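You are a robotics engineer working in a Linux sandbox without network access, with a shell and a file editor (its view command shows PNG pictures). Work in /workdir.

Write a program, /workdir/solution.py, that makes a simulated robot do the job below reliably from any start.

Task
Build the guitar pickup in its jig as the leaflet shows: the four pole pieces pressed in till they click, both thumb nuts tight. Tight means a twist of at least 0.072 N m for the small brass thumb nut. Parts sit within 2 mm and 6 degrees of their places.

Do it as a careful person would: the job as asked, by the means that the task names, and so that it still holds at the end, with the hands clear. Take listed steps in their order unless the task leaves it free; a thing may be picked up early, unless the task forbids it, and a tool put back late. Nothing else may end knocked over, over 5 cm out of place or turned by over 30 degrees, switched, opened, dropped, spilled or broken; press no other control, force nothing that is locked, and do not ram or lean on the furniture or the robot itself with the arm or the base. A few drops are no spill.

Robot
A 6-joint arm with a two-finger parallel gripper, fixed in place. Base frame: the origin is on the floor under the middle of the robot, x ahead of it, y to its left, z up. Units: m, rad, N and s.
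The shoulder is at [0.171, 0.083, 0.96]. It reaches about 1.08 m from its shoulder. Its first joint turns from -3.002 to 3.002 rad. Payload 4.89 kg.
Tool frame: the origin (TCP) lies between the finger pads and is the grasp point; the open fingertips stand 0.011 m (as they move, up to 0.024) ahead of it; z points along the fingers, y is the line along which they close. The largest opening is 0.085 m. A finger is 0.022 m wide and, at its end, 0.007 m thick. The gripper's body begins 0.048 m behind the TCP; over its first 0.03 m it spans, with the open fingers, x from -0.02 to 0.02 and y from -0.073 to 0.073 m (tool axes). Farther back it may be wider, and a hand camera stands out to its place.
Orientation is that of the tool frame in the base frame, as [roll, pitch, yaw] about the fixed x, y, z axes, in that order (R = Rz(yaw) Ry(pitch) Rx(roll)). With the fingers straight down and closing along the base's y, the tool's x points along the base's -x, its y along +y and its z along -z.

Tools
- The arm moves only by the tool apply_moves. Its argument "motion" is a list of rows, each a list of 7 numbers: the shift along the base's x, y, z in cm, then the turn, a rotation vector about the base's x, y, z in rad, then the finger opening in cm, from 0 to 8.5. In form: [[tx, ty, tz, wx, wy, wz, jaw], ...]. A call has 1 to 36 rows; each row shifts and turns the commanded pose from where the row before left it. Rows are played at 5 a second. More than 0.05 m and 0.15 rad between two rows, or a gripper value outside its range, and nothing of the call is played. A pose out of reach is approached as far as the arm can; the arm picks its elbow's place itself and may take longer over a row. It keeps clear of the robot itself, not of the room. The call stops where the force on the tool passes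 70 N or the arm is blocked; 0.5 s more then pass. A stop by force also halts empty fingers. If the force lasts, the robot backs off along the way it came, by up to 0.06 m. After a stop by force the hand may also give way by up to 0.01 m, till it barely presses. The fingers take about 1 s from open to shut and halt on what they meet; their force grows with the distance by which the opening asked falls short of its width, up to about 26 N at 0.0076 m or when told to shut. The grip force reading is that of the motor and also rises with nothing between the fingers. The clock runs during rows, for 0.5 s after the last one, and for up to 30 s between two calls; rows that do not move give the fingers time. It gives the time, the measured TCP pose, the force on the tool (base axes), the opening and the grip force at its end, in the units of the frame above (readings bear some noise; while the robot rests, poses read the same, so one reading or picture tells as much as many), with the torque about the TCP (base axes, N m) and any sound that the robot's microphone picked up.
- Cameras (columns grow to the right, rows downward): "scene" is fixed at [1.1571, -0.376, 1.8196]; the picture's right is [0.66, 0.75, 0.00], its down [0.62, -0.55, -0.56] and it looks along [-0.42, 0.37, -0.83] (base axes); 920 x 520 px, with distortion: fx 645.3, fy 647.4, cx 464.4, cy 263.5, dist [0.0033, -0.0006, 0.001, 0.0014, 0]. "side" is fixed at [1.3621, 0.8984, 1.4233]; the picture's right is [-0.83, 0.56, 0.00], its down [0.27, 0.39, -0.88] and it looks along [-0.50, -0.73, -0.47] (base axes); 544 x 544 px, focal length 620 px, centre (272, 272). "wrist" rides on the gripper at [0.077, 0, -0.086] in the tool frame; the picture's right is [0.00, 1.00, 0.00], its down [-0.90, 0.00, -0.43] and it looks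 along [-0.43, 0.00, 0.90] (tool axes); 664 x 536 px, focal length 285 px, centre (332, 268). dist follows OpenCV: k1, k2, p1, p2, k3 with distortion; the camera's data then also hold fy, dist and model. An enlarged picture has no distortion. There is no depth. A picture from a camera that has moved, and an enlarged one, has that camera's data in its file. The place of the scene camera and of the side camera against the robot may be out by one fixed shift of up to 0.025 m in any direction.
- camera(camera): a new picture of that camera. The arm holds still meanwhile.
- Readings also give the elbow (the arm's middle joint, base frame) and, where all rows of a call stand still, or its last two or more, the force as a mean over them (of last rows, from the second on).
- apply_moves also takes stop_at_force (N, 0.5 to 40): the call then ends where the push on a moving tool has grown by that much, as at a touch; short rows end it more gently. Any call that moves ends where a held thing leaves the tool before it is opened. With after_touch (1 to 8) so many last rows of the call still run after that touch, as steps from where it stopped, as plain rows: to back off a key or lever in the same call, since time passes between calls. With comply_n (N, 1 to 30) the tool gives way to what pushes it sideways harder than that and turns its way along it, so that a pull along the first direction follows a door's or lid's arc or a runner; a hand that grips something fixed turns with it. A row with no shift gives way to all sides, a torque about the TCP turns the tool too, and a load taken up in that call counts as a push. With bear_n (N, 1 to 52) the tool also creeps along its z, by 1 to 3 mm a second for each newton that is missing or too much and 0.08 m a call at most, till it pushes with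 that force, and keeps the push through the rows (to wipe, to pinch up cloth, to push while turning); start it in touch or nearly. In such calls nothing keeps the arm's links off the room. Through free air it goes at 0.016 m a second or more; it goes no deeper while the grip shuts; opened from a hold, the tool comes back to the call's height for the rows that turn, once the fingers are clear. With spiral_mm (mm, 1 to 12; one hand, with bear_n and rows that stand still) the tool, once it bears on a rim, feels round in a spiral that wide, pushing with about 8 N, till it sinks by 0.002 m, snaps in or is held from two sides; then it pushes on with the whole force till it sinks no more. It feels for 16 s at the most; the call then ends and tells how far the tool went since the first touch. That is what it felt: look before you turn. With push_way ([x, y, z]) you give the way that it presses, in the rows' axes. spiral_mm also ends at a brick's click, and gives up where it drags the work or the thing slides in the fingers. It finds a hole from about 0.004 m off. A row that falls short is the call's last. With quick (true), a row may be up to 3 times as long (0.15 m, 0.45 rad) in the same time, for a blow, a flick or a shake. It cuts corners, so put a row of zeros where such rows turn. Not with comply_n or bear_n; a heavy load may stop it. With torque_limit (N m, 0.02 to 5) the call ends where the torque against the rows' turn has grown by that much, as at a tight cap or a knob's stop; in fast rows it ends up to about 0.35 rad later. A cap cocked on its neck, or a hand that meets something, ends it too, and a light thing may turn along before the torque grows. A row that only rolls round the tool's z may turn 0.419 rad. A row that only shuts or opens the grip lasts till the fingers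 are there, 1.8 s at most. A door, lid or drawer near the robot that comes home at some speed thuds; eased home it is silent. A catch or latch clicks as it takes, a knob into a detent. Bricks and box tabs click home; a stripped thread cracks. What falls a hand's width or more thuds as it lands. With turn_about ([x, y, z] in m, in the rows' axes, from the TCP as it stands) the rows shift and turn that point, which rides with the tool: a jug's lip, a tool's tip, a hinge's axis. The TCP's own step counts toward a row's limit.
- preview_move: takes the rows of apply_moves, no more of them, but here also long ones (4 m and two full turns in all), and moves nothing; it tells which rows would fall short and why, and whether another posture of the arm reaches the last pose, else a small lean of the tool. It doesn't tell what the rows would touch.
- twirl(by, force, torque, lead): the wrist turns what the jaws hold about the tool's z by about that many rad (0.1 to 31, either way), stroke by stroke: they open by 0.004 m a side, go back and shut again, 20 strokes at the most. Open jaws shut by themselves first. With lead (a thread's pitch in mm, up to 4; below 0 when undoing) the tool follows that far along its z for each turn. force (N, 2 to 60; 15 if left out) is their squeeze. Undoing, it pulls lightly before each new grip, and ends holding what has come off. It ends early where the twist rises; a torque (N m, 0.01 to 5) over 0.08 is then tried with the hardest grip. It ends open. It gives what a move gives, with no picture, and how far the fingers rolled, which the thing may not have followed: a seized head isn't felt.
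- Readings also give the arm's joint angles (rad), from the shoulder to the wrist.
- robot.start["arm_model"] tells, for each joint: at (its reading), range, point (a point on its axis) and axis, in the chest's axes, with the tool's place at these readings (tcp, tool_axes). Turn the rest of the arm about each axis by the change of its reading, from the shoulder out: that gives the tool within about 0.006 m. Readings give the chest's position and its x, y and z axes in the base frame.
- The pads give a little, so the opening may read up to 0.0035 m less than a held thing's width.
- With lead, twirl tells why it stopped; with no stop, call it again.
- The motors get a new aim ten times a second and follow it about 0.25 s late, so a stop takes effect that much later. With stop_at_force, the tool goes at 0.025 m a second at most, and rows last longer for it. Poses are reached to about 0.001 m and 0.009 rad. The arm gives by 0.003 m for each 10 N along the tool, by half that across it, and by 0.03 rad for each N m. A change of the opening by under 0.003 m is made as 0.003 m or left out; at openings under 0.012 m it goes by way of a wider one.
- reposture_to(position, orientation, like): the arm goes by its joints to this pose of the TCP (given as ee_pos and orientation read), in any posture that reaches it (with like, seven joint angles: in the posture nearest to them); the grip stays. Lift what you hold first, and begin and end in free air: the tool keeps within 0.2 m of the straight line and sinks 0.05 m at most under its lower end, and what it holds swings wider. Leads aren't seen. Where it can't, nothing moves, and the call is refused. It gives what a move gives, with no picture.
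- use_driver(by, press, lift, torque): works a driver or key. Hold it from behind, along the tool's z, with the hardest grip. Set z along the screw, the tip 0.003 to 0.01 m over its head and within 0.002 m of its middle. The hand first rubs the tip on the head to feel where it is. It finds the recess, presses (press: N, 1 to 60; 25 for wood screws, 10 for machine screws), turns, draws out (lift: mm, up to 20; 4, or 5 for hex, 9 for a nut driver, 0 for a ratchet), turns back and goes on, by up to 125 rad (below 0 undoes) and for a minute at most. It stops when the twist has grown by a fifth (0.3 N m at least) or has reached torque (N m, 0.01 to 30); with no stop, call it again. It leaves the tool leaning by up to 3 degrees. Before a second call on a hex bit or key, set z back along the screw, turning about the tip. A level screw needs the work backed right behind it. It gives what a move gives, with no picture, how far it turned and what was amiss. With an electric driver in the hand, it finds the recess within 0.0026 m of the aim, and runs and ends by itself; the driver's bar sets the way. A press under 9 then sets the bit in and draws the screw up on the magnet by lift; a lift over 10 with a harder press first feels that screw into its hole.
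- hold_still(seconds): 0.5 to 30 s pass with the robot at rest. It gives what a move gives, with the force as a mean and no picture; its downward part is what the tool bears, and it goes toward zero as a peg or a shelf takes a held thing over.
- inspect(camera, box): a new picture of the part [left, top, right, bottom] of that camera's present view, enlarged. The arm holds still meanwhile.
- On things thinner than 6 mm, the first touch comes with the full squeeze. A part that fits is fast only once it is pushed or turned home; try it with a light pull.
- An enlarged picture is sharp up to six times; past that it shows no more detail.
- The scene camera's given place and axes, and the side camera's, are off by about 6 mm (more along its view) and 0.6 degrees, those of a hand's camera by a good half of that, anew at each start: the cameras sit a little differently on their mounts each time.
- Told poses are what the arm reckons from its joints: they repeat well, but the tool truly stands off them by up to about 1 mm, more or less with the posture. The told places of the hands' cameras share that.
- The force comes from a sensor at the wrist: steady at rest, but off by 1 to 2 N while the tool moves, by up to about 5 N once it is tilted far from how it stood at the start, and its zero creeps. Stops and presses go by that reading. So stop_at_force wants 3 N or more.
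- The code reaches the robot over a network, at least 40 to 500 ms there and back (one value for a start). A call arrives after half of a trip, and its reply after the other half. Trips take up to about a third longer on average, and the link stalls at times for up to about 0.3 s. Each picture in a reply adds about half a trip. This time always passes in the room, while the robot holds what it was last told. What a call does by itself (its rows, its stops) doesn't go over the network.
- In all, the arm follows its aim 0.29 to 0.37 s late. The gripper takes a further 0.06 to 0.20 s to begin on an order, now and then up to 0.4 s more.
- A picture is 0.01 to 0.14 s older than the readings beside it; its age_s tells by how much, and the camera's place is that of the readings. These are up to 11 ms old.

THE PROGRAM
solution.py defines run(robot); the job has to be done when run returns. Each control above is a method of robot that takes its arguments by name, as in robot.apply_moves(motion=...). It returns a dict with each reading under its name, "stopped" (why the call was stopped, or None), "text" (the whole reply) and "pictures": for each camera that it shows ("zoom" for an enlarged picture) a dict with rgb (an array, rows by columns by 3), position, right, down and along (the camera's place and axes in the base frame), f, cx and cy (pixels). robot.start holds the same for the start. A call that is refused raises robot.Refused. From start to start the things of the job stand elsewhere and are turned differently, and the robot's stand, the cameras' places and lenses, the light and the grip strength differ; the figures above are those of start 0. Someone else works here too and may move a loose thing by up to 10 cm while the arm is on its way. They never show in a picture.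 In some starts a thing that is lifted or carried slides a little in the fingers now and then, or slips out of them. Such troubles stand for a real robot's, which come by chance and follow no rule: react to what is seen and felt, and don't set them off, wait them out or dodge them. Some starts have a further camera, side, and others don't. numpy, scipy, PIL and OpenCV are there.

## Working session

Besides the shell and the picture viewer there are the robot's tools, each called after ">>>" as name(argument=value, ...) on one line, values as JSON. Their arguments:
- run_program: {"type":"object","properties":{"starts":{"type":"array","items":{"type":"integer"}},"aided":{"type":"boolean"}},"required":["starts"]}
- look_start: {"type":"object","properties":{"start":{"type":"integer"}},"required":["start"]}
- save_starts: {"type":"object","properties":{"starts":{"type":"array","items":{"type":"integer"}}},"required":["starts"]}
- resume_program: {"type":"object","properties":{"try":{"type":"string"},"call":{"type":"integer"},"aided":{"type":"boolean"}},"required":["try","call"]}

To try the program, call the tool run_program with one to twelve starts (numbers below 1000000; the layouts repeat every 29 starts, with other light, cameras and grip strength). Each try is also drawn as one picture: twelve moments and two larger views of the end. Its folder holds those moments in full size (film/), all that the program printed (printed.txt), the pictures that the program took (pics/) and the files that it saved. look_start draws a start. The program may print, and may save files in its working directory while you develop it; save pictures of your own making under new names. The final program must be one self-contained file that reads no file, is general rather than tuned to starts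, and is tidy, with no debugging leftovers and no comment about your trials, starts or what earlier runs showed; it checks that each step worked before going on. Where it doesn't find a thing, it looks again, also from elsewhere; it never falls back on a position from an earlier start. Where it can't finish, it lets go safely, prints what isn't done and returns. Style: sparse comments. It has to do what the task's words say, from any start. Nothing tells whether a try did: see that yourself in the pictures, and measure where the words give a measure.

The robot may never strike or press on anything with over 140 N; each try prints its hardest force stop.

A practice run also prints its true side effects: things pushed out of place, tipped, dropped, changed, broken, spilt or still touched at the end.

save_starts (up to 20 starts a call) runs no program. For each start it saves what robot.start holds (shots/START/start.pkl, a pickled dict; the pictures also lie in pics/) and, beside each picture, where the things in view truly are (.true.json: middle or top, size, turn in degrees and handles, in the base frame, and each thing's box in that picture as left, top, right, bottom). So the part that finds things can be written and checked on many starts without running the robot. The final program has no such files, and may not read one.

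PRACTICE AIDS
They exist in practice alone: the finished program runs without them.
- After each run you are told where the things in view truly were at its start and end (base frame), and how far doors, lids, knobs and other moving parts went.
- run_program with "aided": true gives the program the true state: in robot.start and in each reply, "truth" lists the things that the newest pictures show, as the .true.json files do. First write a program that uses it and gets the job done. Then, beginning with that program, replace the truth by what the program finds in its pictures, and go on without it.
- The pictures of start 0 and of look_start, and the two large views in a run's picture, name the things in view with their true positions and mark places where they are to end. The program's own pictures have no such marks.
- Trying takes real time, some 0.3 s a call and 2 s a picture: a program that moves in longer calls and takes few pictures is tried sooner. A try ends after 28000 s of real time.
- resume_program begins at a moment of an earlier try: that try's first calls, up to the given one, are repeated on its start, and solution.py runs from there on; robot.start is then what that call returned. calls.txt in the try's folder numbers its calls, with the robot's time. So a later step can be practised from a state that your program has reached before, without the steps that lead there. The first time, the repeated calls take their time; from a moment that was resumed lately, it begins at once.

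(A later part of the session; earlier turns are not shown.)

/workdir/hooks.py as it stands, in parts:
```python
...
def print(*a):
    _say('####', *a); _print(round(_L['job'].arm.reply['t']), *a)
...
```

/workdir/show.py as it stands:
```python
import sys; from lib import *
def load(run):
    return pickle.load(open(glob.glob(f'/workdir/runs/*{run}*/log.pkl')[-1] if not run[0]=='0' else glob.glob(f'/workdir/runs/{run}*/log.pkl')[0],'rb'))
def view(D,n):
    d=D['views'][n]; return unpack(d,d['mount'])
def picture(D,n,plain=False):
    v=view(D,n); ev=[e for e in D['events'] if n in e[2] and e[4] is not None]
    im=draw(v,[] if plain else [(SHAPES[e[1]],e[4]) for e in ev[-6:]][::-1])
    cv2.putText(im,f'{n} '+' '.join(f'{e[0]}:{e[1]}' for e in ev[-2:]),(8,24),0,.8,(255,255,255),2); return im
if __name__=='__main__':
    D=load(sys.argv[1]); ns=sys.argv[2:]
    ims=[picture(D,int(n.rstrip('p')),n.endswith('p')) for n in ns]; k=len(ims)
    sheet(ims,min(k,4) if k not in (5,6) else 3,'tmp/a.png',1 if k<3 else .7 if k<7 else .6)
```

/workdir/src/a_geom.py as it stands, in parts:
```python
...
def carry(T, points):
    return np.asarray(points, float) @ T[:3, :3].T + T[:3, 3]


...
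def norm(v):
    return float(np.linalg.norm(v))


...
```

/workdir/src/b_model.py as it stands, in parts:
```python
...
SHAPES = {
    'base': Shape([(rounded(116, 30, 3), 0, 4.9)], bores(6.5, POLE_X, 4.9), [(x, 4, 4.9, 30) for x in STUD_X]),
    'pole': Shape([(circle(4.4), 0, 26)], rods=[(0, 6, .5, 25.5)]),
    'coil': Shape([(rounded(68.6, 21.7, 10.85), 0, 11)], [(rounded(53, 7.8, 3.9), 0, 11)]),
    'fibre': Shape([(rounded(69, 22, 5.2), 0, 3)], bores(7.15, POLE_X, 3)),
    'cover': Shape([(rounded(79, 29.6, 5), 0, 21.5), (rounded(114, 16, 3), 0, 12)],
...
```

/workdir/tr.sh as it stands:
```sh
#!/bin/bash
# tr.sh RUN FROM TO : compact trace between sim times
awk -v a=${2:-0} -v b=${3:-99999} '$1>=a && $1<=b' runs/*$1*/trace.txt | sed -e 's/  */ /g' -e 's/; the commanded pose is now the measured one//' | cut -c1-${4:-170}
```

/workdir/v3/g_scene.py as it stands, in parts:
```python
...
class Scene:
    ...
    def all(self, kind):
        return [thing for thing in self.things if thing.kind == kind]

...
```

```bash
cd /workdir && python show.py 025_start118 79p 80p 81p 82p 83 84 87 88
```

```text
(no output)
```

View /workdir/tmp/a.png

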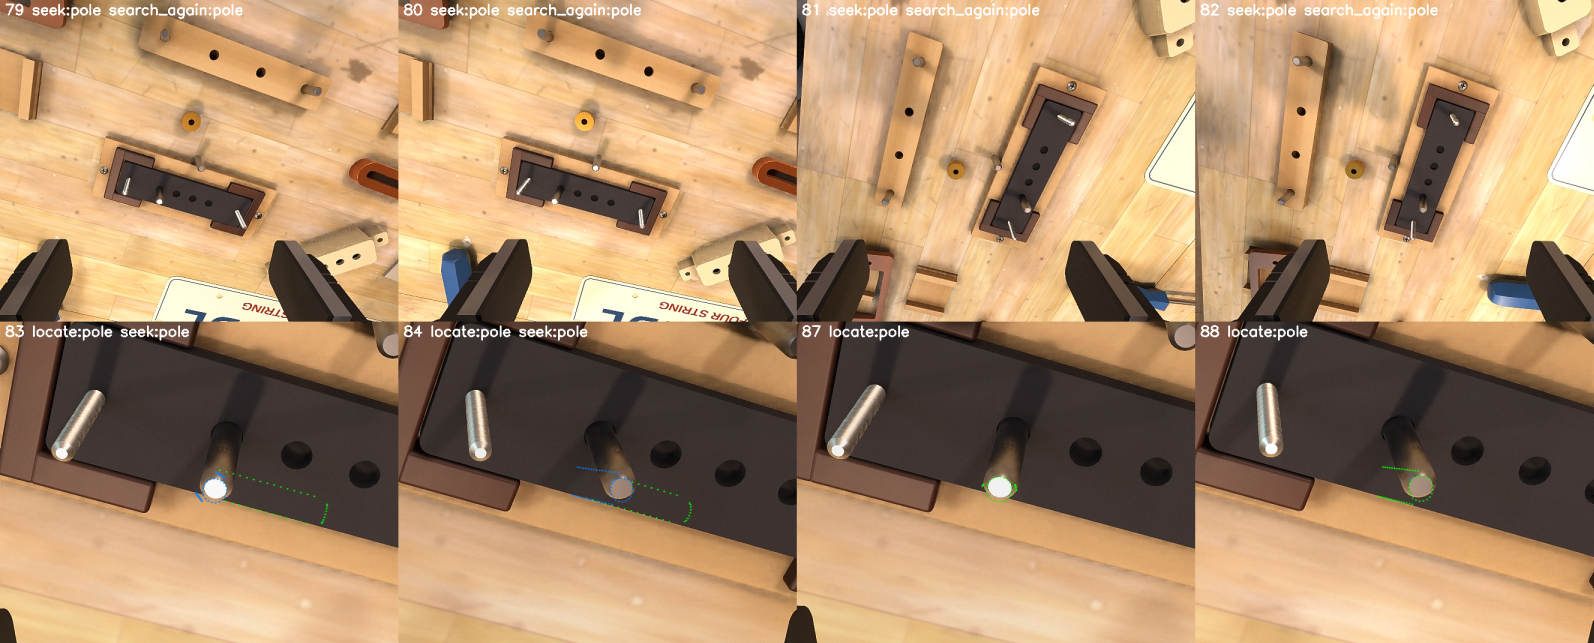

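```bash
cd /workdir && ls runs/025_start123; awk '$0 ~ /17[0-9]\.|18[0-1]\./' runs/025_start123/calls.txt | cut -c1-330 | head -14; ./tr.sh 025_start121 285 460 190 | grep -v "> install\|> recover\|follow_base"
```

```text
calls.txt
film
film.png
log.pkl
pics
printed.txt
solution.py
trace.txt
74 172.3 s apply_moves
75 173.8 s apply_moves
76 174.2 s inspect
77 175.9 s apply_moves
78 178.3 s apply_moves
79 180.5 s apply_moves
80 181.9 s apply_moves
 288.2 v49 #### DROP pole True (809.9 -103.1 908.4 y-2.31 t0.60)
 293.0 v49 #### Trying again: dropped
 294.7 v49 > search_again pole (859.8 -93.3 868.6 y1.57 t0.00)
 302.3 v53 seek pole 21s (852.3 -154.0 873.8 y-1.55 t0.41) s0.44 c0.69 | (841.6 -102.9 873.2 y1.57 t1.04) s0.45 c0.44 | (843.0 -67.7 870.6 y1.60 t1.08) s0.43 c0.50
 302.3 v53 near pole (859.5 -93.1 868.6 y2.56 t0.00) s0.26 c0.39
 329.4 v55 near pole (855.8 -152.1 877.3 y-1.26 t0.74) s0.18 c0.42
 329.4 v55 seek pole 3s (859.8 -158.4 866.8 y-1.48 t0.47) s0.46 c0.59 | (829.2 -164.2 863.9 y-3.07 t1.39) s0.41 c0.58 | (855.6 -140.2 870.9 y-1.45 t1.24) s0.39 c0.39
 329.4 v55 locate 1 pole(859.8 -158.4 866.8 y-1.48 t0.47) TRUE [ 6.1 51. 3.6] t0:27
 338.8 v57 > take pole(859.8 -158.4 866.8 y-1.48 t0.47) (859.8 -93.2 868.6 y1.57 t0.00)
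 343.9 v59 near pole (859.4 -157.1 867.0 y-1.33 t0.48) s0.42 c0.65
 343.9 v59 seek pole 3s (855.6 -133.4 874.5 y1.91 t0.00) s0.42 c0.50 | (861.2 -140.8 879.2 y-0.87 t0.28) s0.39 c0.40 | (856.7 -133.2 887.1 y-1.37 t0.27) s0.34 c0.46
 343.9 v59 locate 1 pole(859.4 -157.1 867.0 y-1.33 t0.48) TRUE [ 6.4 50.5 3.5] t0:27
 343.9 v59 > pick pole(859.4 -157.1 867.0 y-1.33 t0.48) Grip(c0.0 [ 841.04 -161.67 903.3 ] yaw0.25 lean0.48 shut6.0 wide13.0 spare7.8 bench0)
 352.1 v60 fit pick pole (859.8 -157.1 867.0 y0.25 t0.48) d [ 0.43 -0.02 0. -0. 0. -0. ] s [0.16]
 352.1 v60 #### Trying again: the pole piece has moved
 359.5 v62 > take pole(859.4 -157.1 867.0 y-1.33 t0.48) (859.8 -93.3 868.6 y1.57 t0.00)
 363.6 v64 near pole (860.2 -156.4 864.8 y-1.27 t0.48) s0.45 c0.66
 363.6 v64 locate 1 pole(860.2 -156.4 864.8 y-1.27 t0.48) TRUE [ 5.5 50.2 5.6] t0:27
 363.6 v64 > pick pole(860.2 -156.4 864.8 y-1.27 t0.48) Grip(c0.0 [ 842.2 -162.06 901.2 ] yaw0.30 lean0.48 shut6.0 wide13.0 spare7.8 bench0)
 367.2 v65 fit pick pole (859.4 -156.5 864.8 y0.30 t0.48) d [-0.83 -0.1 -0. 0. -0. -0. ] s [0.24]
 367.2 v65 #### Trying again: the pole piece has moved
 379.0 v69 > take_stock [4]
 386.6 v71 > take pole(860.2 -156.4 864.8 y-1.27 t0.48) (859.8 -93.2 868.6 y1.58 t0.00)
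 391.7 v73 near pole (860.3 -156.9 865.4 y-1.33 t0.51) s0.49 c0.62
 391.7 v73 locate 1 pole(860.3 -156.9 865.4 y-1.33 t0.51) TRUE [ 5.9 50.4 5.3] t0:29
 391.7 v73 > pick pole(860.3 -156.9 865.4 y-1.33 t0.51) Grip(c0.0 [ 840.79 -161.68 901.07] yaw0.24 lean0.51 shut6.0 wide13.0 spare7.8 bench0)
 396.7 v74 fit pick pole (860.6 -157.0 865.4 y0.24 t0.51) d [ 0.24 -0.11 0. -0. -0. -0. ] s [0.16]
 396.7 v74 #### Trying again: the pole piece has moved
 404.3 v76 > take pole(860.3 -156.9 865.4 y-1.33 t0.51) (859.8 -93.2 868.6 y1.57 t0.00)
 408.5 v78 near pole (859.4 -156.4 866.5 y-0.85 t0.54) s0.51 c0.63
 408.5 v78 locate 1 pole(859.4 -156.4 866.5 y-0.85 t0.54) TRUE [ 5.6 52.9 4.3] t0:31
 408.5 v78 > pick pole(859.4 -156.4 866.5 y-0.85 t0.54) Grip(c0.0 [ 843.51 -170.46 901.59] yaw0.20 lean0.54 shut6.0 wide13.0 spare7.8 bench0)
 414.2 v79 fit pick pole (859.2 -156.8 866.5 y0.13 t0.54) d [-0.26 -0.32 -0. 0. -0. 0. ] s [0.16]
 414.2 v79 #### Trying again: the pole piece has moved
 422.9 v81 > take pole(859.4 -156.4 866.5 y-0.85 t0.54) (859.8 -93.2 868.6 y1.57 t0.00)
 427.0 v83 near pole (857.8 -156.2 864.2 y-0.74 t0.44) s0.42 c0.66
 427.0 v83 seek pole 3s (852.6 -136.1 879.9 y0.44 t0.00) s0.42 c0.56 | (855.6 -139.8 871.2 y-1.42 t1.24) s0.37 c0.38 | (834.8 -167.0 860.0 y1.63 t1.19) s0.33 c0.36
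 427.0 v83 locate 1 pole(857.8 -156.2 864.2 y-0.74 t0.44) TRUE [ 5.9 52.2 6. ] t0:24
 427.0 v83 > pick pole(857.8 -156.2 864.2 y-0.74 t0.44) Grip(c0.0 [ 846.09 -168.87 901.38] yaw0.30 lean0.44 shut6.0 wide13.0 spare7.8 bench0)
 435.7 v84 fit pick pole (858.5 -156.0 864.2 y0.26 t0.44) d [0.7 0.12 0. 0. 0. 0. ] s [0.25]
 438.6 v84 feel 0 short -0.38 at [ 846.8 -169.1 901. ] F [0.1 1.8 0.9] ()
 441.2 v84 #### Trying again: the fingers missed the pole piece
 453.8 v88 > take_stock [4]
```

```bash
cd /workdir && python show.py 025_start123 24 25p 34 35 36 37
```

```text
Traceback (most recent call last):
  File "/workdir/show.py", line 12, in <module>
    ims=[picture(D,int(n.rstrip('p')),n.endswith('p')) for n in ns]; k=len(ims)
         ~~~~~~~^^^^^^^^^^^^^^^^^^^^^^^^^^^^^^^^^^^^^^
  File "/workdir/show.py", line 7, in picture
    v=view(D,n); ev=[e for e in D['events'] if n in e[2] and e[4] is not None]
  File "/workdir/show.py", line 5, in view
    d=D['views'][n]; return unpack(d,d['mount'])
      ~~~~~~~~~~^^^
IndexError: list index out of range
```

View /workdir/tmp/a.png

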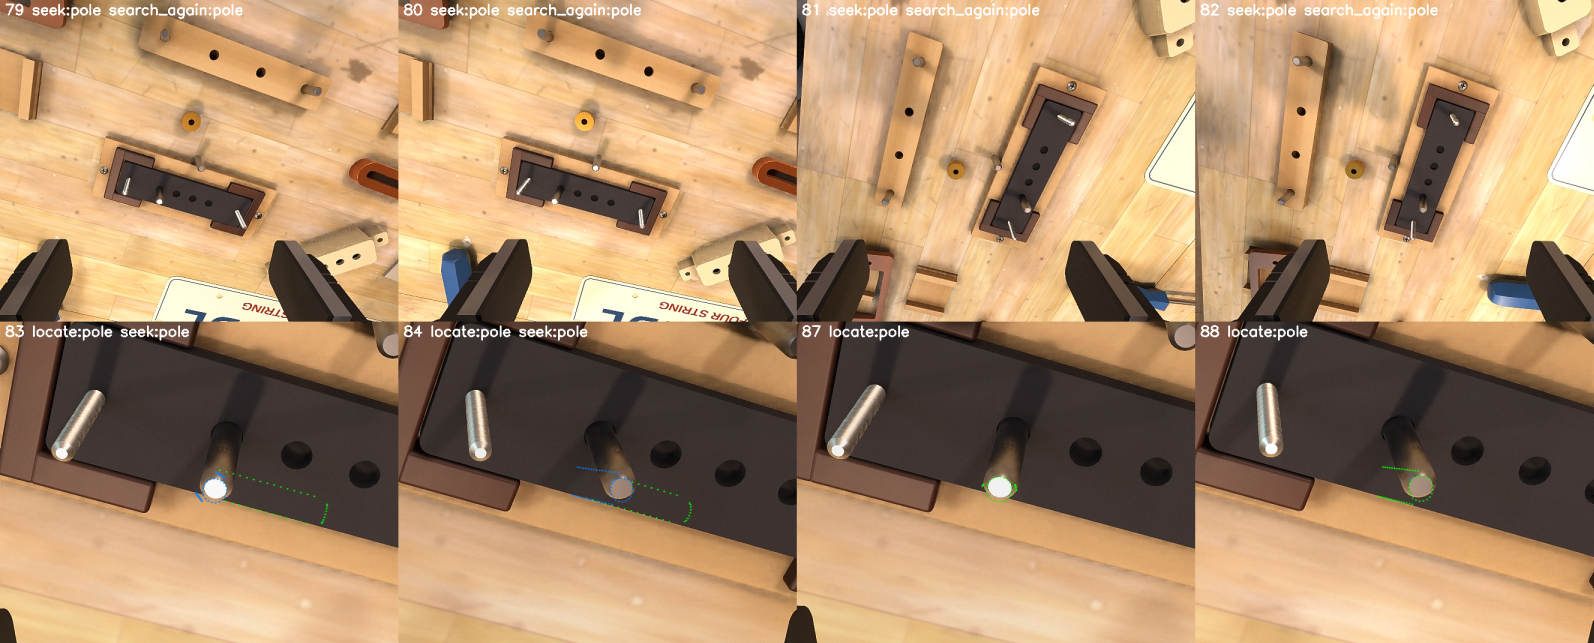

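```bash
cd /workdir && python show.py 025_start123 23 24p 33 34 35 36
```

```text
(no output)
```

View /workdir/tmp/a.png

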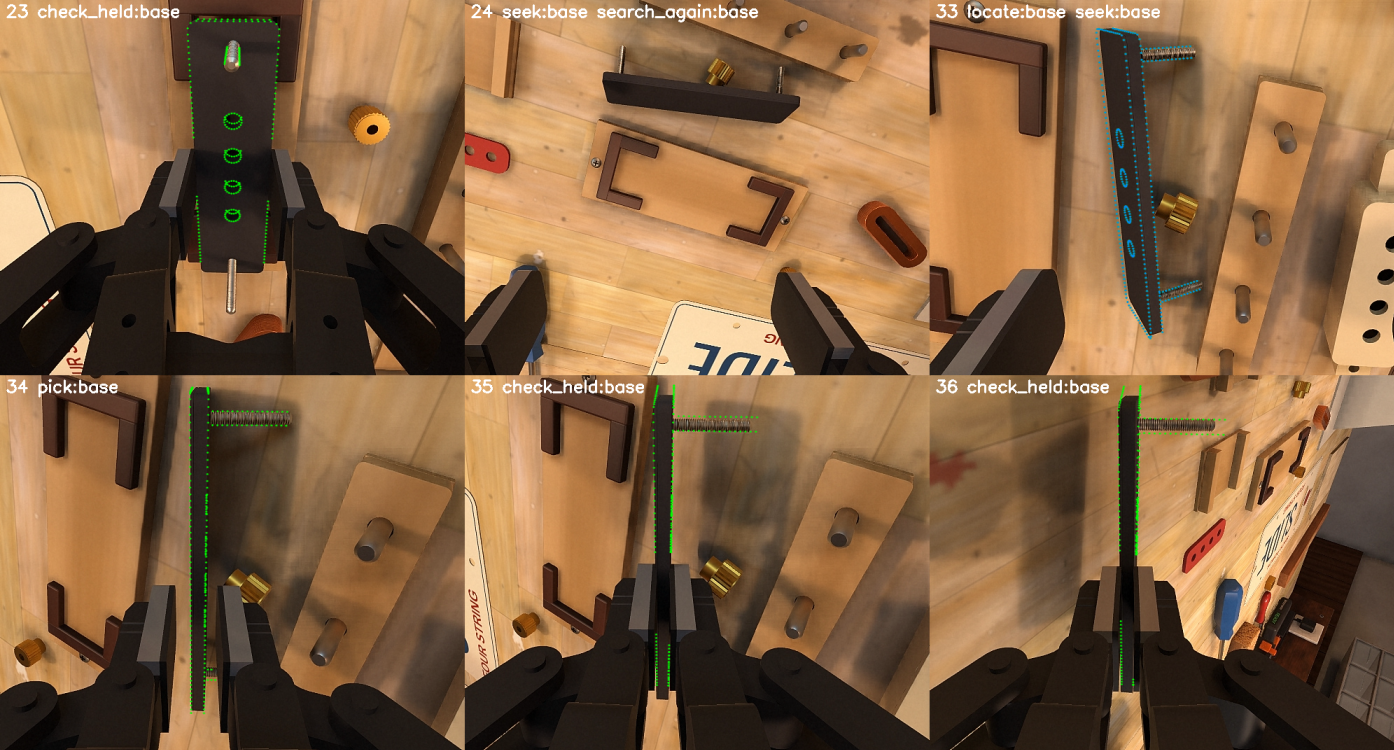

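```bash
cd /workdir && ./tr.sh 025_start118 90 400 190 | grep -v "> install\|> recover\|follow_base\|settle\|fit check_held\|> let_go\|> take\|> lower\|> press\|snap" | head -60
```

```text
 92.6 v15 near fibre (771.1 2.3 872.9 y1.61 t0.01) s0.88 c0.99
 92.6 v15 locate 1 fibre(771.1 2.3 872.9 y1.61 t0.01) TRUE [-0. -0.3 -0.4] t0:0
 92.6 v15 > pick fibre(771.1 2.3 872.9 y1.61 t0.01) Grip(c3.3 [770.96 2.34 888.93] yaw0.04 lean0.01 shut69.0 wide76.0 spare1.8 bench0)
 98.2 v16 fit pick fibre (771.4 2.1 872.9 y1.61 t0.00) d [ 0.32 -0.25 0.03 0.04 0.1 -0.04] s [0.91]
 100.5 v16 feel 0 short 0.34 at [771.3 2.7 889.3] F [-0.2 0.1 0. ] ()
 104.2 v17 check_held [ 0.01 -0.03 16.67] [ 0.02 -0.01 1.57] gap 68.7 TRUE [-0.1 -0.1 -0.4] t1:1
 104.2 v17 > set_down
 107.4 v17 !! [] stopped in row 5: the held thing left the tool gap 21.1 [760.7 -68.5 911.3]
 107.4 v17 #### Trying again: the part slipped out of the fingers
 119.7 v21 near base (597.4 216.5 860.5 y1.56 t0.00) s0.75 c0.81
 119.7 v21 locate 1 base(597.4 216.5 860.5 y1.56 t0.00) TRUE [-0.4 -0.5 -0.5] t0:0
 119.7 v21 > pick base(597.4 216.5 860.5 y1.56 t0.00) Grip(c3.8 [597.58 226.46 887.3 ] yaw1.56 lean0.00 shut30.0 wide37.0 spare0.4 bench0)
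 125.0 v22 fit pick base (597.5 216.6 860.6 y1.56 t0.00) d [ 0.09 0.14 0.02 0.02 -0.08 -0.06] s [0.79]
 127.2 v22 feel 0 short -0.02 at [597.7 226.4 887.3] F [-0.3 0.6 0.3] ()
 131.0 v22 #### Trying again: the fingers missed the base plate
 142.2 v26 near base (598.2 216.4 860.5 y1.57 t0.00) s0.75 c0.82
 142.2 v26 locate 1 base(598.2 216.4 860.5 y1.57 t0.00) TRUE [-0.2 -0.4 -0.5] t0:0
 142.2 v26 > pick base(598.2 216.4 860.5 y1.57 t0.00) Grip(c3.8 [598.24 226.41 887.3 ] yaw1.57 lean0.00 shut30.0 wide37.0 spare0.4 bench0)
 147.6 v27 fit pick base (598.1 216.5 860.6 y1.57 t0.00) d [-0.18 0.07 0.04 0.05 -0.06 -0.02] s [0.81]
 149.7 v27 feel 0 short -0.24 at [598.3 226.5 887.1] F [0.2 0.2 0.3] ()
 153.4 v27 #### Trying again: the fingers missed the base plate
 180.7 v33 near fibre (766.9 -22.5 868.3 y1.42 t0.21) s0.86 c0.97
 180.7 v33 locate 1 fibre(766.9 -22.5 868.3 y1.42 t0.21) TRUE [ 0.1 -0.1 -0.8] t13:12
 180.7 v33 > pick fibre(766.9 -22.5 868.3 y1.42 t0.21) Grip(c2.8 [766.8 -27.48 891.06] yaw1.42 lean0.21 shut22.0 wide29.0 spare1.8 bench0)
 185.5 v34 fit pick fibre (766.9 -22.6 868.3 y1.42 t0.21) d [-0.04 -0.08 0. 0.07 0.01 0.01] s [0.9]
 187.8 v34 feel 0 short -0.05 at [766.7 -27.8 891. ] F [ 0.4 -0.1 -0.7] ()
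 191.0 v35 check_held [ 0.04 0.04 23.09] [0.01 0. 0. ] gap 22.0 TRUE [-0. -0.5 -0. ] t13:12
 191.0 v35 > set_down
 200.5 v35 feel 1 short 5.45 at [ 742.8 -181.1 884.6] F [ 0. -0.3 0.7] ()
 214.3 v39 near base (588.6 216.5 860.5 y1.58 t0.00) s0.77 c0.66
 214.3 v39 locate 1 base(588.6 216.5 860.5 y1.58 t0.00) TRUE [-0.6 -0.5 -0.5] t0:0
 214.3 v39 > pick base(588.6 216.5 860.5 y1.58 t0.00) Grip(c1.8 [588.52 221.52 884.21] yaw1.58 lean0.00 shut30.0 wide33.4 spare3.5 bench1)
 219.6 v40 fit pick base (588.4 216.6 860.5 y1.58 t0.00) d [-0.11 0.1 0.02 0.03 -0.11 -0.01] s [0.84]
 223.2 v40 feel 1 short 0.67 at [588.7 221.3 883.4] F [-0.5 0.2 2.8] ()
 227.3 v41 check_held [ 5.06 0.01 23.17] [-0. 0. 0.] gap 30.0 TRUE [ 0.3 -0.7 -0.1] t0:0
 230.3 v41 !! [] stopped in row 4: the held thing left the tool gap 0.0 [643.3 174. 921.7]
 230.3 v41 #### Trying again: the part slipped out of the fingers
 232.1 v41 > search_again base (760.1 65.1 868.6 y1.57 t0.00)
 241.5 v45 seek base 14s (616.2 184.7 868.5 y1.62 t0.13) s0.81 c0.94 | (612.8 183.5 880.6 y1.62 t2.48) s0.39 c0.94 | (618.1 155.2 865.4 y1.62 t0.23) s0.43 c0.73
 241.5 v45 near base (759.2 65.2 860.5 y1.58 t0.00) s-0.88 c0.00
 262.9 v47 near base (616.3 184.8 868.4 y1.62 t0.13) s0.82 c0.89
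 262.9 v47 seek base 10s (616.3 184.8 868.4 y1.62 t0.13) s0.82 c0.89 | (617.9 155.1 864.6 y1.62 t0.14) s0.53 c0.83 | (615.6 199.6 870.6 y1.62 t0.14) s0.53 c0.78
 262.9 v47 locate 1 base(616.3 184.8 868.4 y1.62 t0.13) TRUE [-0.1 0.1 -0.3] t8:7
 281.1 v51 near base (616.3 184.9 868.3 y1.62 t0.13) s0.81 c0.89
 281.1 v51 locate 1 base(616.3 184.9 868.3 y1.62 t0.13) TRUE [-0.1 0.1 -0.2] t8:7
 281.1 v51 > pick base(616.3 184.9 868.3 y1.62 t0.13) Grip(c0.3 [616.09 181.89 891.13] yaw1.62 lean0.13 shut30.0 wide37.0 spare3.7 bench0)
 286.9 v52 fit pick base (616.2 184.7 868.3 y1.62 t0.13) d [-0.03 -0.14 -0. -0.01 0.22 0.02] s [0.83]
 289.4 v52 feel 0 short -0.72 at [616.3 181.6 890.4] F [ 0.3 0.4 -0.4] ()
 292.5 v53 check_held [-0.3 0.02 22.28] [ 0. -0.01 0. ] gap 30.0 TRUE [ 0.1 -0.1 -0.3] t7:7
 296.0 v53 !! [] stopped in row 7: the held thing left the tool gap 0.0 [711.1 104.1 927.7]
 296.0 v53 #### Trying again: the part slipped out of the fingers
 297.9 v53 > search_again base (760.2 65.0 868.6 y1.57 t0.00)
 307.2 v57 seek base 17s (683.2 135.3 860.5 y1.54 t0.00) s0.81 c0.95 | (684.1 165.2 860.5 y1.54 t0.00) s0.52 c0.80 | (682.3 105.3 860.5 y1.54 t0.00) s0.40 c0.74
 307.2 v57 near base (760.0 65.5 860.5 y1.56 t0.00) s-0.86 c0.00
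 331.2 v59 near base (683.2 135.5 860.5 y1.54 t0.00) s0.76 c0.92
 331.2 v59 seek base 12s (683.2 135.5 860.5 y1.54 t0.00) s0.76 c0.92 | (682.8 120.5 860.5 y1.54 t0.00) s0.52 c0.87 | (684.2 165.4 860.5 y1.54 t0.00) s0.38 c0.75
 331.2 v59 locate 1 base(683.2 135.5 860.5 y1.54 t0.00) TRUE [-0.2 -0.5 -0.5] t0:0
 350.2 v63 near base (683.2 135.5 860.5 y1.54 t0.00) s0.76 c0.92
 350.2 v63 locate 1 base(683.2 135.5 860.5 y1.54 t0.00) TRUE [-0.2 -0.5 -0.5] t0:0
 350.2 v63 > pick base(683.2 135.5 860.5 y1.54 t0.00) Grip(c1.0 [683.7 150.54 884.21] yaw1.54 lean0.00 shut30.0 wide37.0 spare3.5 bench1)
```

```bash
cd /workdir && (./tr.sh 025_start119 425 600 190; ./tr.sh 025_start119 1020 1260 190) | grep -v "> install\|> recover\|follow_base\|settle\|fit check_held\|> let_go\|> take\|> lower\|> press\|snap"
```

```text
 428.9 v83 #### Trying again: dropped
 430.7 v83 > search_again pole (860.7 72.2 869.0 y1.57 t0.00)
 439.3 v87 seek pole 15s (869.2 47.3 874.5 y-2.40 t0.57) s0.40 c0.47 | (839.3 52.1 875.8 y1.53 t1.57) s0.36 c0.45 | (835.8 50.0 882.2 y1.69 t1.31) s0.35 c0.45
 439.3 v87 near pole (865.8 69.0 873.9 y-2.28 t0.64) s0.37 c0.55
 459.4 v89 near pole (865.5 71.4 878.2 y-1.95 t0.67) s0.23 c0.49
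 459.4 v89 seek pole 2s (857.2 55.4 892.6 y-1.19 t0.32) s0.44 c0.64 | (842.4 65.6 870.1 y1.47 t1.21) s0.39 c0.41 | (846.0 54.7 876.1 y-1.54 t0.43) s0.38 c0.42
 459.4 v89 locate 1 pole(857.2 55.4 892.6 y-1.19 t0.32) TRUE [ 7.5 3.1 -22.9] t0:18
 471.8 v93 near pole (858.4 53.6 884.7 y-1.45 t0.19) s0.43 c0.46
 471.8 v93 seek pole 3s (836.0 59.2 891.6 y1.48 t1.41) s0.50 c0.44 | (859.8 43.3 889.8 y-1.67 t1.25) s0.40 c0.42 | (853.8 52.5 873.3 y0.59 t0.49) s0.43 c0.44
 471.8 v93 locate 1 pole(836.0 59.2 891.6 y1.48 t1.41) TRUE [ 12.2 -1.1 -11.7] t0:80
 471.8 v93 > pick pole(836.0 59.2 891.6 y1.48 t1.41) Grip(c3.3 [840.53 58.83 913.06] yaw-0.09 lean0.16 shut6.0 wide13.0 spare1.2 bench0)
 478.3 v94 fit pick pole (836.0 59.6 891.6 y1.48 t1.41) d [-0.06 0.41 -0. 0. 0. -0.2 ] s [0.43]
 480.5 v94 feel 0 short -0.56 at [840.7 58.6 912.5] F [ 0.1 -0.8 0.4] ()
 482.8 v94 #### Trying again: the fingers missed the pole piece
 494.3 v98 near pole (862.9 57.2 893.0 y-1.67 t1.57) s0.44 c0.43
 494.3 v98 seek pole 3s (836.3 59.5 888.4 y1.53 t1.17) s0.48 c0.42 | (834.0 46.4 892.1 y1.50 t1.57) s0.37 c0.38 | (845.9 55.3 876.1 y-1.23 t0.40) s0.42 c0.44
 494.3 v98 locate 0 pole(836.0 59.6 891.6 y1.48 t1.41) TRUE [ 12.3 -1.5 -11.7] t0:80
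 494.3 v98 #### Trying again: the pole piece is no longer where it was
 509.8 v102 > search_again pole (860.6 72.2 869.0 y1.57 t0.00)
 522.4 v106 seek pole 17s (760.2 122.6 872.5 y-0.80 t0.00) s0.83 c0.59 | (760.2 122.5 883.6 y2.96 t0.00) s0.35 c0.75 | (860.8 48.9 889.6 y-3.08 t0.44) s0.43 c0.52
 522.4 v106 near pole (861.1 71.8 870.5 y-2.97 t0.28) s0.52 c0.40
 544.8 v108 near pole (760.0 122.7 872.3 y-3.06 t0.00) s0.81 c0.33
 544.8 v108 seek pole 1s (784.3 114.7 858.4 y-1.66 t0.95) s0.31 c0.65 | (762.5 113.2 874.0 y-2.91 t0.39) s0.36 c0.60 | (767.8 128.6 860.0 y-3.04 t0.00) s0.34 c0.58
 544.8 v108 locate 1 pole(760.0 122.7 872.3 y-3.06 t0.00) TRUE [-0. -0.7 -0.3] t0:0
 555.2 v112 near pole (760.2 122.8 871.8 y-2.74 t0.00) s0.80 c0.33
 555.2 v112 locate 1 pole(760.2 122.8 871.8 y-2.74 t0.00) TRUE [-0.2 -0.8 0.2] t0:0
 555.2 v112 > pick pole(760.2 122.8 871.8 y-2.74 t0.00) Grip(c0.0 [760.25 122.81 912.72] yaw0.40 lean0.00 shut6.0 wide13.0 spare7.8 bench0)
 558.2 v113 fit pick pole (760.4 122.8 871.8 y-2.74 t0.00) d [ 0.13 0.03 -0. -0. 0. 0. ] s [0.82]
 561.1 v113 feel 0 short -0.72 at [760.2 122.9 912. ] F [ 0.4 -0.9 0.5] ()
 563.9 v114 check_held [-0.18 0.08 40.25] [0. 0. 3.14] gap 6.0 TRUE [-0.6 0. 0.1] t0:0
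 566.5 v114 !! [] stopped in row 9: the held thing left the tool gap 0.0 [848.8 77.3 925.7]
 566.5 v114 #### Trying again: the part slipped out of the fingers
 568.3 v114 > search_again pole (860.7 72.1 869.0 y1.57 t0.00)
 576.7 v118 seek pole 16s (819.6 93.0 860.0 y-0.28 t0.00) s0.82 c0.61 | (860.1 56.7 893.8 y-2.64 t0.53) s0.44 c0.76 | (838.6 193.0 871.0 y-1.50 t0.31) s0.38 c0.57
 576.7 v118 near pole (861.1 72.8 869.9 y-0.29 t0.15) s0.35 c0.37
 597.5 v120 near pole (819.5 93.2 860.0 y0.35 t0.00) s0.77 c0.57
 597.5 v120 seek pole 1s (819.5 93.2 860.0 y0.32 t0.00) s0.78 c0.57 | (829.8 96.1 862.9 y-3.14 t1.57) s0.43 c0.31 | (800.3 97.0 862.9 y1.33 t1.57) s0.29 c0.56
 597.5 v120 locate 1 pole(819.5 93.2 860.0 y0.32 t0.00) TRUE [-0.5 -0.2 0. ] t0:0
1039.5 v175 !! [] the twist at the wrist rose to the torque asked for gap 23.7 [861. 15.4 920.5]
1039.5 v175 twirl ('the twist at the wrist rose to the torque asked for', array([861. , 15.4, 920.5]), ['moment: [0.15, 0.0, 0.0]', 'fingers rolled: 1.902', 'strokes: 3'])
1041.0 v175 > confirm nut(860.7 14.7 894.0 y1.57 t0.01) (861.7 14.3 890.0 y1.58 t0.00) -50
1046.3 v177 fit confirm nut (859.9 14.5 889.8 y1.53 t0.06) d [-1.8 0.17 -0.23 -6.04 -2. -4.56] s [0.74 0.77]
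1046.3 v177 fit confirm nut (860.6 14.5 891.6 y1.57 t0.05) d [-0.09 -0.26 -2.36 -0.25 -5.85 -0.48] s [0.53 0.48]
1046.3 v177 fit confirm nut (859.9 14.4 889.8 y1.54 t0.07) d [-1.8 0.13 -0.21 -6.24 -2.51 -3.81] s [0.75 0.76]
1046.3 v177 #### Trying again: the thumb nut is not in its place
1048.3 v177 > search_again nut (861.4 14.2 890.0 y1.58 t0.00)
1056.8 v181 seek nut 20s (860.2 15.4 889.6 y-1.57 t0.00) s0.83 c0.86 | (750.1 -61.1 867.1 y0.28 t1.57) s0.31 c0.32 | (758.8 30.7 880.2 y1.54 t1.57) s0.33 c0.20
1056.8 v181 near nut (860.2 15.4 889.6 y-1.56 t0.00) s0.82 c0.87
1081.8 v183 near nut (860.2 15.4 889.6 y-2.67 t0.00) s0.81 c0.73
1081.8 v183 seek nut 5s (860.2 15.4 889.6 y-1.36 t0.00) s0.80 c0.73 | (875.8 18.8 894.2 y-1.26 t0.92) s0.28 c0.38 | (853.5 -4.0 868.5 y1.25 t0.18) s0.34 c0.16
1081.8 v183 locate 1 nut(860.2 15.4 889.6 y-2.67 t0.00) TRUE [-0.2 -0.4 0.5] t0:0
1081.8 v183 > screw_down nut(860.2 15.4 889.6 y-2.67 t0.00) (861.4 14.2 890.0 y1.58 t0.00)
1110.7 v183 !! [] the twist at the wrist rose to the torque asked for gap 22.4 [860.3 14.4 920.9]
1110.7 v183 twirl ('the twist at the wrist rose to the torque asked for', array([860.3, 14.4, 920.9]), ['moment: [0.02, -0.01, 0.01]', 'fingers rolled: 0.017', 'strokes: 2'])
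1112.2 v183 > confirm nut(860.2 15.4 889.6 y-2.67 t0.00) (861.4 14.2 890.0 y1.58 t0.00) -50
1115.9 v185 fit confirm nut (860.3 14.3 889.7 y1.59 t0.06) d [-1.1 0.12 -0.27 -5.57 2.18 1.76] s [0.74 0.76]
1115.9 v185 fit confirm nut (860.2 14.6 889.6 y-2.64 t0.05) d [-0. -0.84 0.01 -3.89 3.18 3.86] s [0.73 0.74]
1115.9 v185 fit confirm nut (860.4 14.4 889.7 y-2.64 t0.05) d [-1.01 0.19 -0.27 -4.96 1.71 3.16] s [0.74 0.75]
1118.8 v187 fit stud_seat stud (861.0 114.2 890.0 y1.58 t0.00) d [-0. 0.07 0. 0. -0. -0. ] s [0.22 0.45]
1123.0 v189 near nut (780.0 -180.3 860.0 y-0.35 t0.00) s0.78 c0.77
1123.0 v189 locate 1 nut(780.0 -180.3 860.0 y-0.35 t0.00) TRUE [-0. -0.7 0.1] t0:0
1123.0 v189 > pick nut(780.0 -180.3 860.0 y-0.35 t0.00) Grip(c0.0 [ 780.01 -180.29 891.06] yaw0.17 lean0.00 shut14.7 wide21.7 spare5.6 bench0)
1126.0 v190 fit pick nut (780.1 -180.3 860.0 y0.17 t0.00) d [ 0.09 -0.02 0. -0. 0. 0. ] s [0.81]
1129.0 v190 feel 0 short 0.34 at [ 779.7 -180.1 891.4] F [-0.2 -1. 0.6] ()
1131.9 v191 check_held [-0.09 0.13 31.43] [-0. -0. 0.] gap 14.4 TRUE [-0.8 -0. 0.1] t0:0
1137.7 v191 #### DROP nut True (790.8 -92.8 926.8 y0.65 t0.49)
1142.2 v191 #### Trying again: dropped
1143.9 v191 > search_again nut (861.0 114.2 890.0 y1.58 t0.00)
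1151.6 v195 seek nut 22s (765.0 -92.6 874.6 y-1.46 t2.94) s0.53 c0.61 | (750.4 -113.9 867.2 y-0.01 t1.57) s0.50 c0.23 | (720.5 -79.7 867.1 y3.14 t1.57) s0.36 c0.29
1151.6 v195 near nut (861.0 114.2 890.0 y1.58 t0.00) s0.00 c0.00
1178.3 v197 near nut (764.8 -92.7 875.1 y-1.58 t2.94) s0.50 c0.44
1178.3 v197 seek nut 1s (765.8 -92.2 873.8 y-1.16 t3.14) s0.54 c0.45 | (748.0 -113.7 867.1 y-0.01 t1.57) s0.38 c0.16 | (744.7 -67.3 867.1 y-0.19 t1.57) s0.31 c0.15
1178.3 v197 locate 1 nut(765.8 -92.2 873.8 y-1.16 t3.14) TRUE [-2.8 -0.8 2.1] t166:179
1187.1 v201 fit stud_seat stud (860.0 114.0 890.0 y1.57 t0.00) d [-0.32 -0.25 0. 0. -0. 0. ] s [0.77 0.31]
1191.3 v203 near nut (765.7 -92.1 873.8 y-0.69 t3.14) s0.52 c0.46
1191.3 v203 seek nut 1s (765.7 -92.2 873.8 y-0.65 t3.14) s0.54 c0.45 | (746.9 -113.5 867.1 y-0.10 t1.57) s0.36 c0.16 | (745.8 -67.0 867.1 y0.02 t1.57) s0.32 c0.15
1191.3 v203 locate 1 nut(765.7 -92.2 873.8 y-0.65 t3.14) TRUE [-2.7 -0.8 2.1] t166:179
1191.3 v203 > pick nut(765.7 -92.2 873.8 y-0.65 t3.14) Grip(c0.2 [775.87 -78.76 882.24] yaw0.93 lean1.00 shut14.7 wide22.7 spare1.5 bench0)
1198.8 v204 fit pick nut (765.8 -92.1 873.8 y2.50 t3.14) d [ 0.02 0.1 0. 0. -0. -0. ] s [0.42]
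1201.4 v204 feel 1 short 9.56 at [776.2 -78.2 891.8] F [ 0.1 1.2 -0.6] ()
1201.4 v204 #### Trying again: a finger met something beside the thumb nut
1212.4 v208 fit stud_seat stud (860.3 114.1 890.0 y1.58 t0.00) d [-0.01 -0.3 -0. 0. 0. 0. ] s [0.47 0.34]
1216.6 v210 near nut (765.6 -92.0 873.8 y-1.82 t3.14) s0.52 c0.47
1216.6 v210 seek nut 1s (765.7 -92.1 873.8 y-0.98 t3.14) s0.54 c0.45 | (745.4 -67.1 867.1 y0.02 t1.57) s0.36 c0.15 | (745.2 -113.4 867.1 y-0.10 t1.57) s0.31 c0.16
1216.6 v210 locate 1 nut(765.7 -92.1 873.8 y-0.98 t3.14) TRUE [-2.7 -0.9 2.1] t166:179
1216.6 v210 > pick nut(765.7 -92.1 873.8 y-0.98 t3.14) Grip(c2.8 [765.67 -92.12 886.16] yaw-0.72 lean0.00 shut14.7 wide21.7 spare5.8 bench0)
1223.1 v211 fit pick nut (765.9 -92.5 873.8 y2.43 t3.14) d [ 0.27 -0.4 0. -0. 0. -0. ] s [0.46]
1226.2 v211 feel 0 short 0.53 at [765.9 -92.1 886.7] F [-0.1 -0.3 1.2] ()
1229.0 v212 check_held [ 0.12 0.04 13.23] [ 0. 3.14 -0. ] gap 14.4 TRUE [-0.8 0.3 2.2] t167:179
1229.0 v212 > set_down
1238.1 v212 feel 1 short 5.50 at [ 850.3 -181.2 886.5] F [ 0.7 -0.4 1.1] ()
1245.7 v214 near nut (846.4 -180.9 875.7 y1.18 t2.86) s0.37 c0.55
1245.7 v214 seek nut 2s (847.1 -181.3 873.8 y2.56 t3.14) s0.59 c0.48 | (838.8 -182.3 873.8 y0.54 t3.14) s0.29 c0.21 | (847.9 -174.1 867.1 y3.08 t1.57) s0.20 c0.24
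1245.7 v214 locate 1 nut(847.1 -181.3 873.8 y2.56 t3.14) TRUE [-0.1 0.3 0.1] t180:179
1245.7 v214 > pick nut(847.1 -181.3 873.8 y2.56 t3.14) Grip(c0.3 [ 852.35 -165.33 882.24] yaw1.25 lean1.00 shut14.7 wide22.7 spare1.5 bench0)
1254.2 v215 fit pick nut (847.1 -181.3 873.8 y2.82 t3.14) d [-0.02 0.04 -0. -0. -0. 0. ] s [0.47]
1257.3 v215 feel 0 short -0.34 at [ 852.1 -165.6 881.9] F [ 0.8 -0.1 -0.3] ()
```

```bash
cd /workdir && cat lib.py; cat > tmp/poledata.py <<'E'
import sys; sys.path.insert(0,'/workdir')
from show import *
def lost_poles(D, ns):
    known=[carry(T,SHAPES[k].middle) for k,T,l in D['views'][ns[0]]['things'] if k=='pole']
    out=[]
    for n in ns:
        for t in D['views'][n]['truth'] or []:
            c=np.array(t['centre'])*1000
            if 'steel pole' in t['name'] and all(norm(c-k)>3 for k in known) and all(norm(c-o[0])>3 for o in out): out.append((c,t['tilt'],t['yaw']))
    return out
def cases():
    for f in sorted(glob.glob('/workdir/runs/02[2-9]*/log.pkl')+glob.glob('/workdir/runs/0[3-9]*/log.pkl')):
        run=f.split('/')[-2]; D=load(run)
        sets=[e[2] for e in D['events'] if e[0]=='seek' and e[1]=='pole' and len(e[2])==4]
        extra={'022_start41':50,'023_start43':42,'023_start47':52,'023_start35':54}
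        if run in extra: n=extra[run]; sets=[[n,n+1,n+2],[n+3,n+4,n+5,n+6]]
        for ns in sets: yield run,D,ns
if __name__=='__main__':
    for run,D,ns in cases(): print(run,ns,[(np.round(c).tolist(),round(t)) for c,t,y in lost_poles(D,ns)])
E
python tmp/poledata.py
```

```text
import glob,pickle
SRC=''.join(open(f).read() for f in sorted(glob.glob('/workdir/src/*.py')))
exec(compile(SRC,'/workdir/tmp/all.py','exec')); open('/workdir/tmp/all.py','w').write(SRC)
np.set_printoptions(precision=2,suppress=True,linewidth=170)
def logview(l,mount):
    C=np.eye(4); C[:3,:3]=Rotation.from_matrix(np.array([l['right'],l['down'],l['along']]).T).as_matrix(); C[:3,3]=l['position']*1000
    t=C@inv(MOUNT); r=pose(np.array(l['st']['ee_pos'])*1000,Rotation.from_euler('xyz',l['st']['orientation']).as_rotvec())
    d=difference(r,t)/2
    return View(l,turned(shifted(t,d[:3]),d[3:]*.6),l['st']['finger_gap']*1000,mount)
def draw(view,items,past=False,mask=False):
    im=np.ascontiguousarray(view.rgb[...,::-1]).copy()
    if mask:
        cv2.drawContours(im,cv2.findContours(1-view.free,cv2.RETR_LIST,cv2.CHAIN_APPROX_NONE)[0],-1,(255,255,0),1)
    for k,(s,T) in enumerate(items):
        p,t,n=visible_edges(s,T,view,[o for j,o in enumerate(items) if j!=k])
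        if len(p):
            for u in view.project(carry(T,p)): cv2.circle(im,tuple(np.round(u*16).astype(int)),12,(0,255,0) if k%2==0 else (255,128,0),-1,cv2.LINE_AA,4)
    return im
def sheet(ims,n,path='tmp/a.png',s=1):
    ims=list(ims)
    while len(ims)%n: ims.append(np.zeros_like(ims[0]))
    im=np.vstack([np.hstack(ims[i:i+n]) for i in range(0,len(ims),n)])
    cv2.imwrite('/workdir/'+path,cv2.resize(im,None,fx=s,fy=s,interpolation=cv2.INTER_AREA) if s!=1 else im)
KINDS={'studded base plate':'base','copper coil':'coil','red fibre plate':'fibre','cream pickup cover':'cover','wooden mounting ring':'ring','steel pole piece':'pole','small brass thumb nut':'nut'}
def pack(v): return dict(rgb=cv2.imencode('.png',v.rgb)[1],f=v.f,cx=v.centre[0]+.5,cy=v.centre[1]+.5,tool=v.tool,gap=v.gap)
def unpack(d,mount=MOUNT): return View({**d,'rgb':cv2.imdecode(d['rgb'],1)},d['tool'],d['gap'],mount)
class Spy:
    """wraps the robot: keeps newest truth"""
    def __init__(s,r): s.r=r; s.start=r.start; s.Refused=r.Refused; s.truth={}; s.last=[]
    def __getattr__(s,n):
        def f(**k):
            o=getattr(s.r,n)(**k)
            if o.get('truth'):
                s.last=[t for t in o['truth'] if t['name'] in KINDS]
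                for t in s.last: s.truth[(t['name'],tuple(t['centre']))]=t
            return o
        return f
022_start41 [50, 51, 52] [([855.0, -76.0, 886.0], 0), ([810.0, -87.0, 873.0], 0), ([778.0, -99.0, 873.0], 0), ([838.0, -85.0, 881.0], 0)]
022_start41 [53, 54, 55, 56] [([855.0, -76.0, 886.0], 0), ([810.0, -87.0, 873.0], 0), ([778.0, -99.0, 873.0], 0), ([838.0, -85.0, 881.0], 0)]
023_start35 [54, 55, 56] [([779.0, -23.0, 863.0], 90), ([843.0, -46.0, 875.0], 68), ([853.0, -39.0, 886.0], 0), ([799.0, -78.0, 863.0], 90)]
023_start35 [57, 58, 59, 60] [([779.0, -23.0, 863.0], 90), ([843.0, -46.0, 875.0], 68), ([853.0, -39.0, 886.0], 0), ([799.0, -78.0, 863.0], 90)]
023_start43 [42, 43, 44] [([835.0, -20.0, 881.0], 0), ([862.0, -8.0, 876.0], 90), ([809.0, -45.0, 873.0], 0), ([789.0, -46.0, 863.0], 90)]
023_start43 [45, 46, 47, 48] [([835.0, -20.0, 881.0], 0), ([862.0, -8.0, 876.0], 90), ([809.0, -45.0, 873.0], 0), ([789.0, -46.0, 863.0], 90)]
023_start47 [52, 53, 54] [([762.0, -22.0, 873.0], 0), ([813.0, -33.0, 876.0], 90), ([786.0, -29.0, 881.0], 0), ([745.0, -84.0, 863.0], 90)]
023_start47 [55, 56, 57, 58] [([762.0, -22.0, 873.0], 0), ([813.0, -33.0, 876.0], 90), ([786.0, -29.0, 881.0], 0), ([745.0, -84.0, 863.0], 90)]
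024_start103 [36, 37, 38, 39] [([800.0, 83.0, 877.0], 0)]
024_start103 [47, 48, 49, 50] [([800.0, 83.0, 877.0], 0)]
025_start117 [60, 61, 62, 63] [([795.0, -75.0, 874.0], 90)]
025_start117 [70, 71, 72, 73] [([795.0, -75.0, 874.0], 90)]
025_start118 [79, 80, 81, 82] [([727.0, 66.0, 873.0], 0)]
025_start119 [30, 31, 32, 33] [([824.0, 10.0, 863.0], 90)]
025_start119 [42, 43, 44, 45] [([868.0, -160.0, 863.0], 90)]
025_start119 [57, 58, 59, 60] [([750.0, 11.0, 877.0], 0)]
025_start119 [83, 84, 85, 86] [([760.0, 122.0, 885.0], 0)]
025_start119 [102, 103, 104, 105] [([760.0, 122.0, 885.0], 0)]
025_start119 [114, 115, 116, 117] [([819.0, 93.0, 873.0], 0)]
025_start120 [30, 31, 32, 33] [([661.0, 86.0, 863.0], 90)]
025_start120 [42, 43, 44, 45] [([800.0, 40.0, 886.0], 0)]
025_start120 [61, 62, 63, 64] [([719.0, 82.0, 863.0], 90)]
025_start121 [49, 50, 51, 52] [([826.0, -110.0, 872.0], 97)]
```

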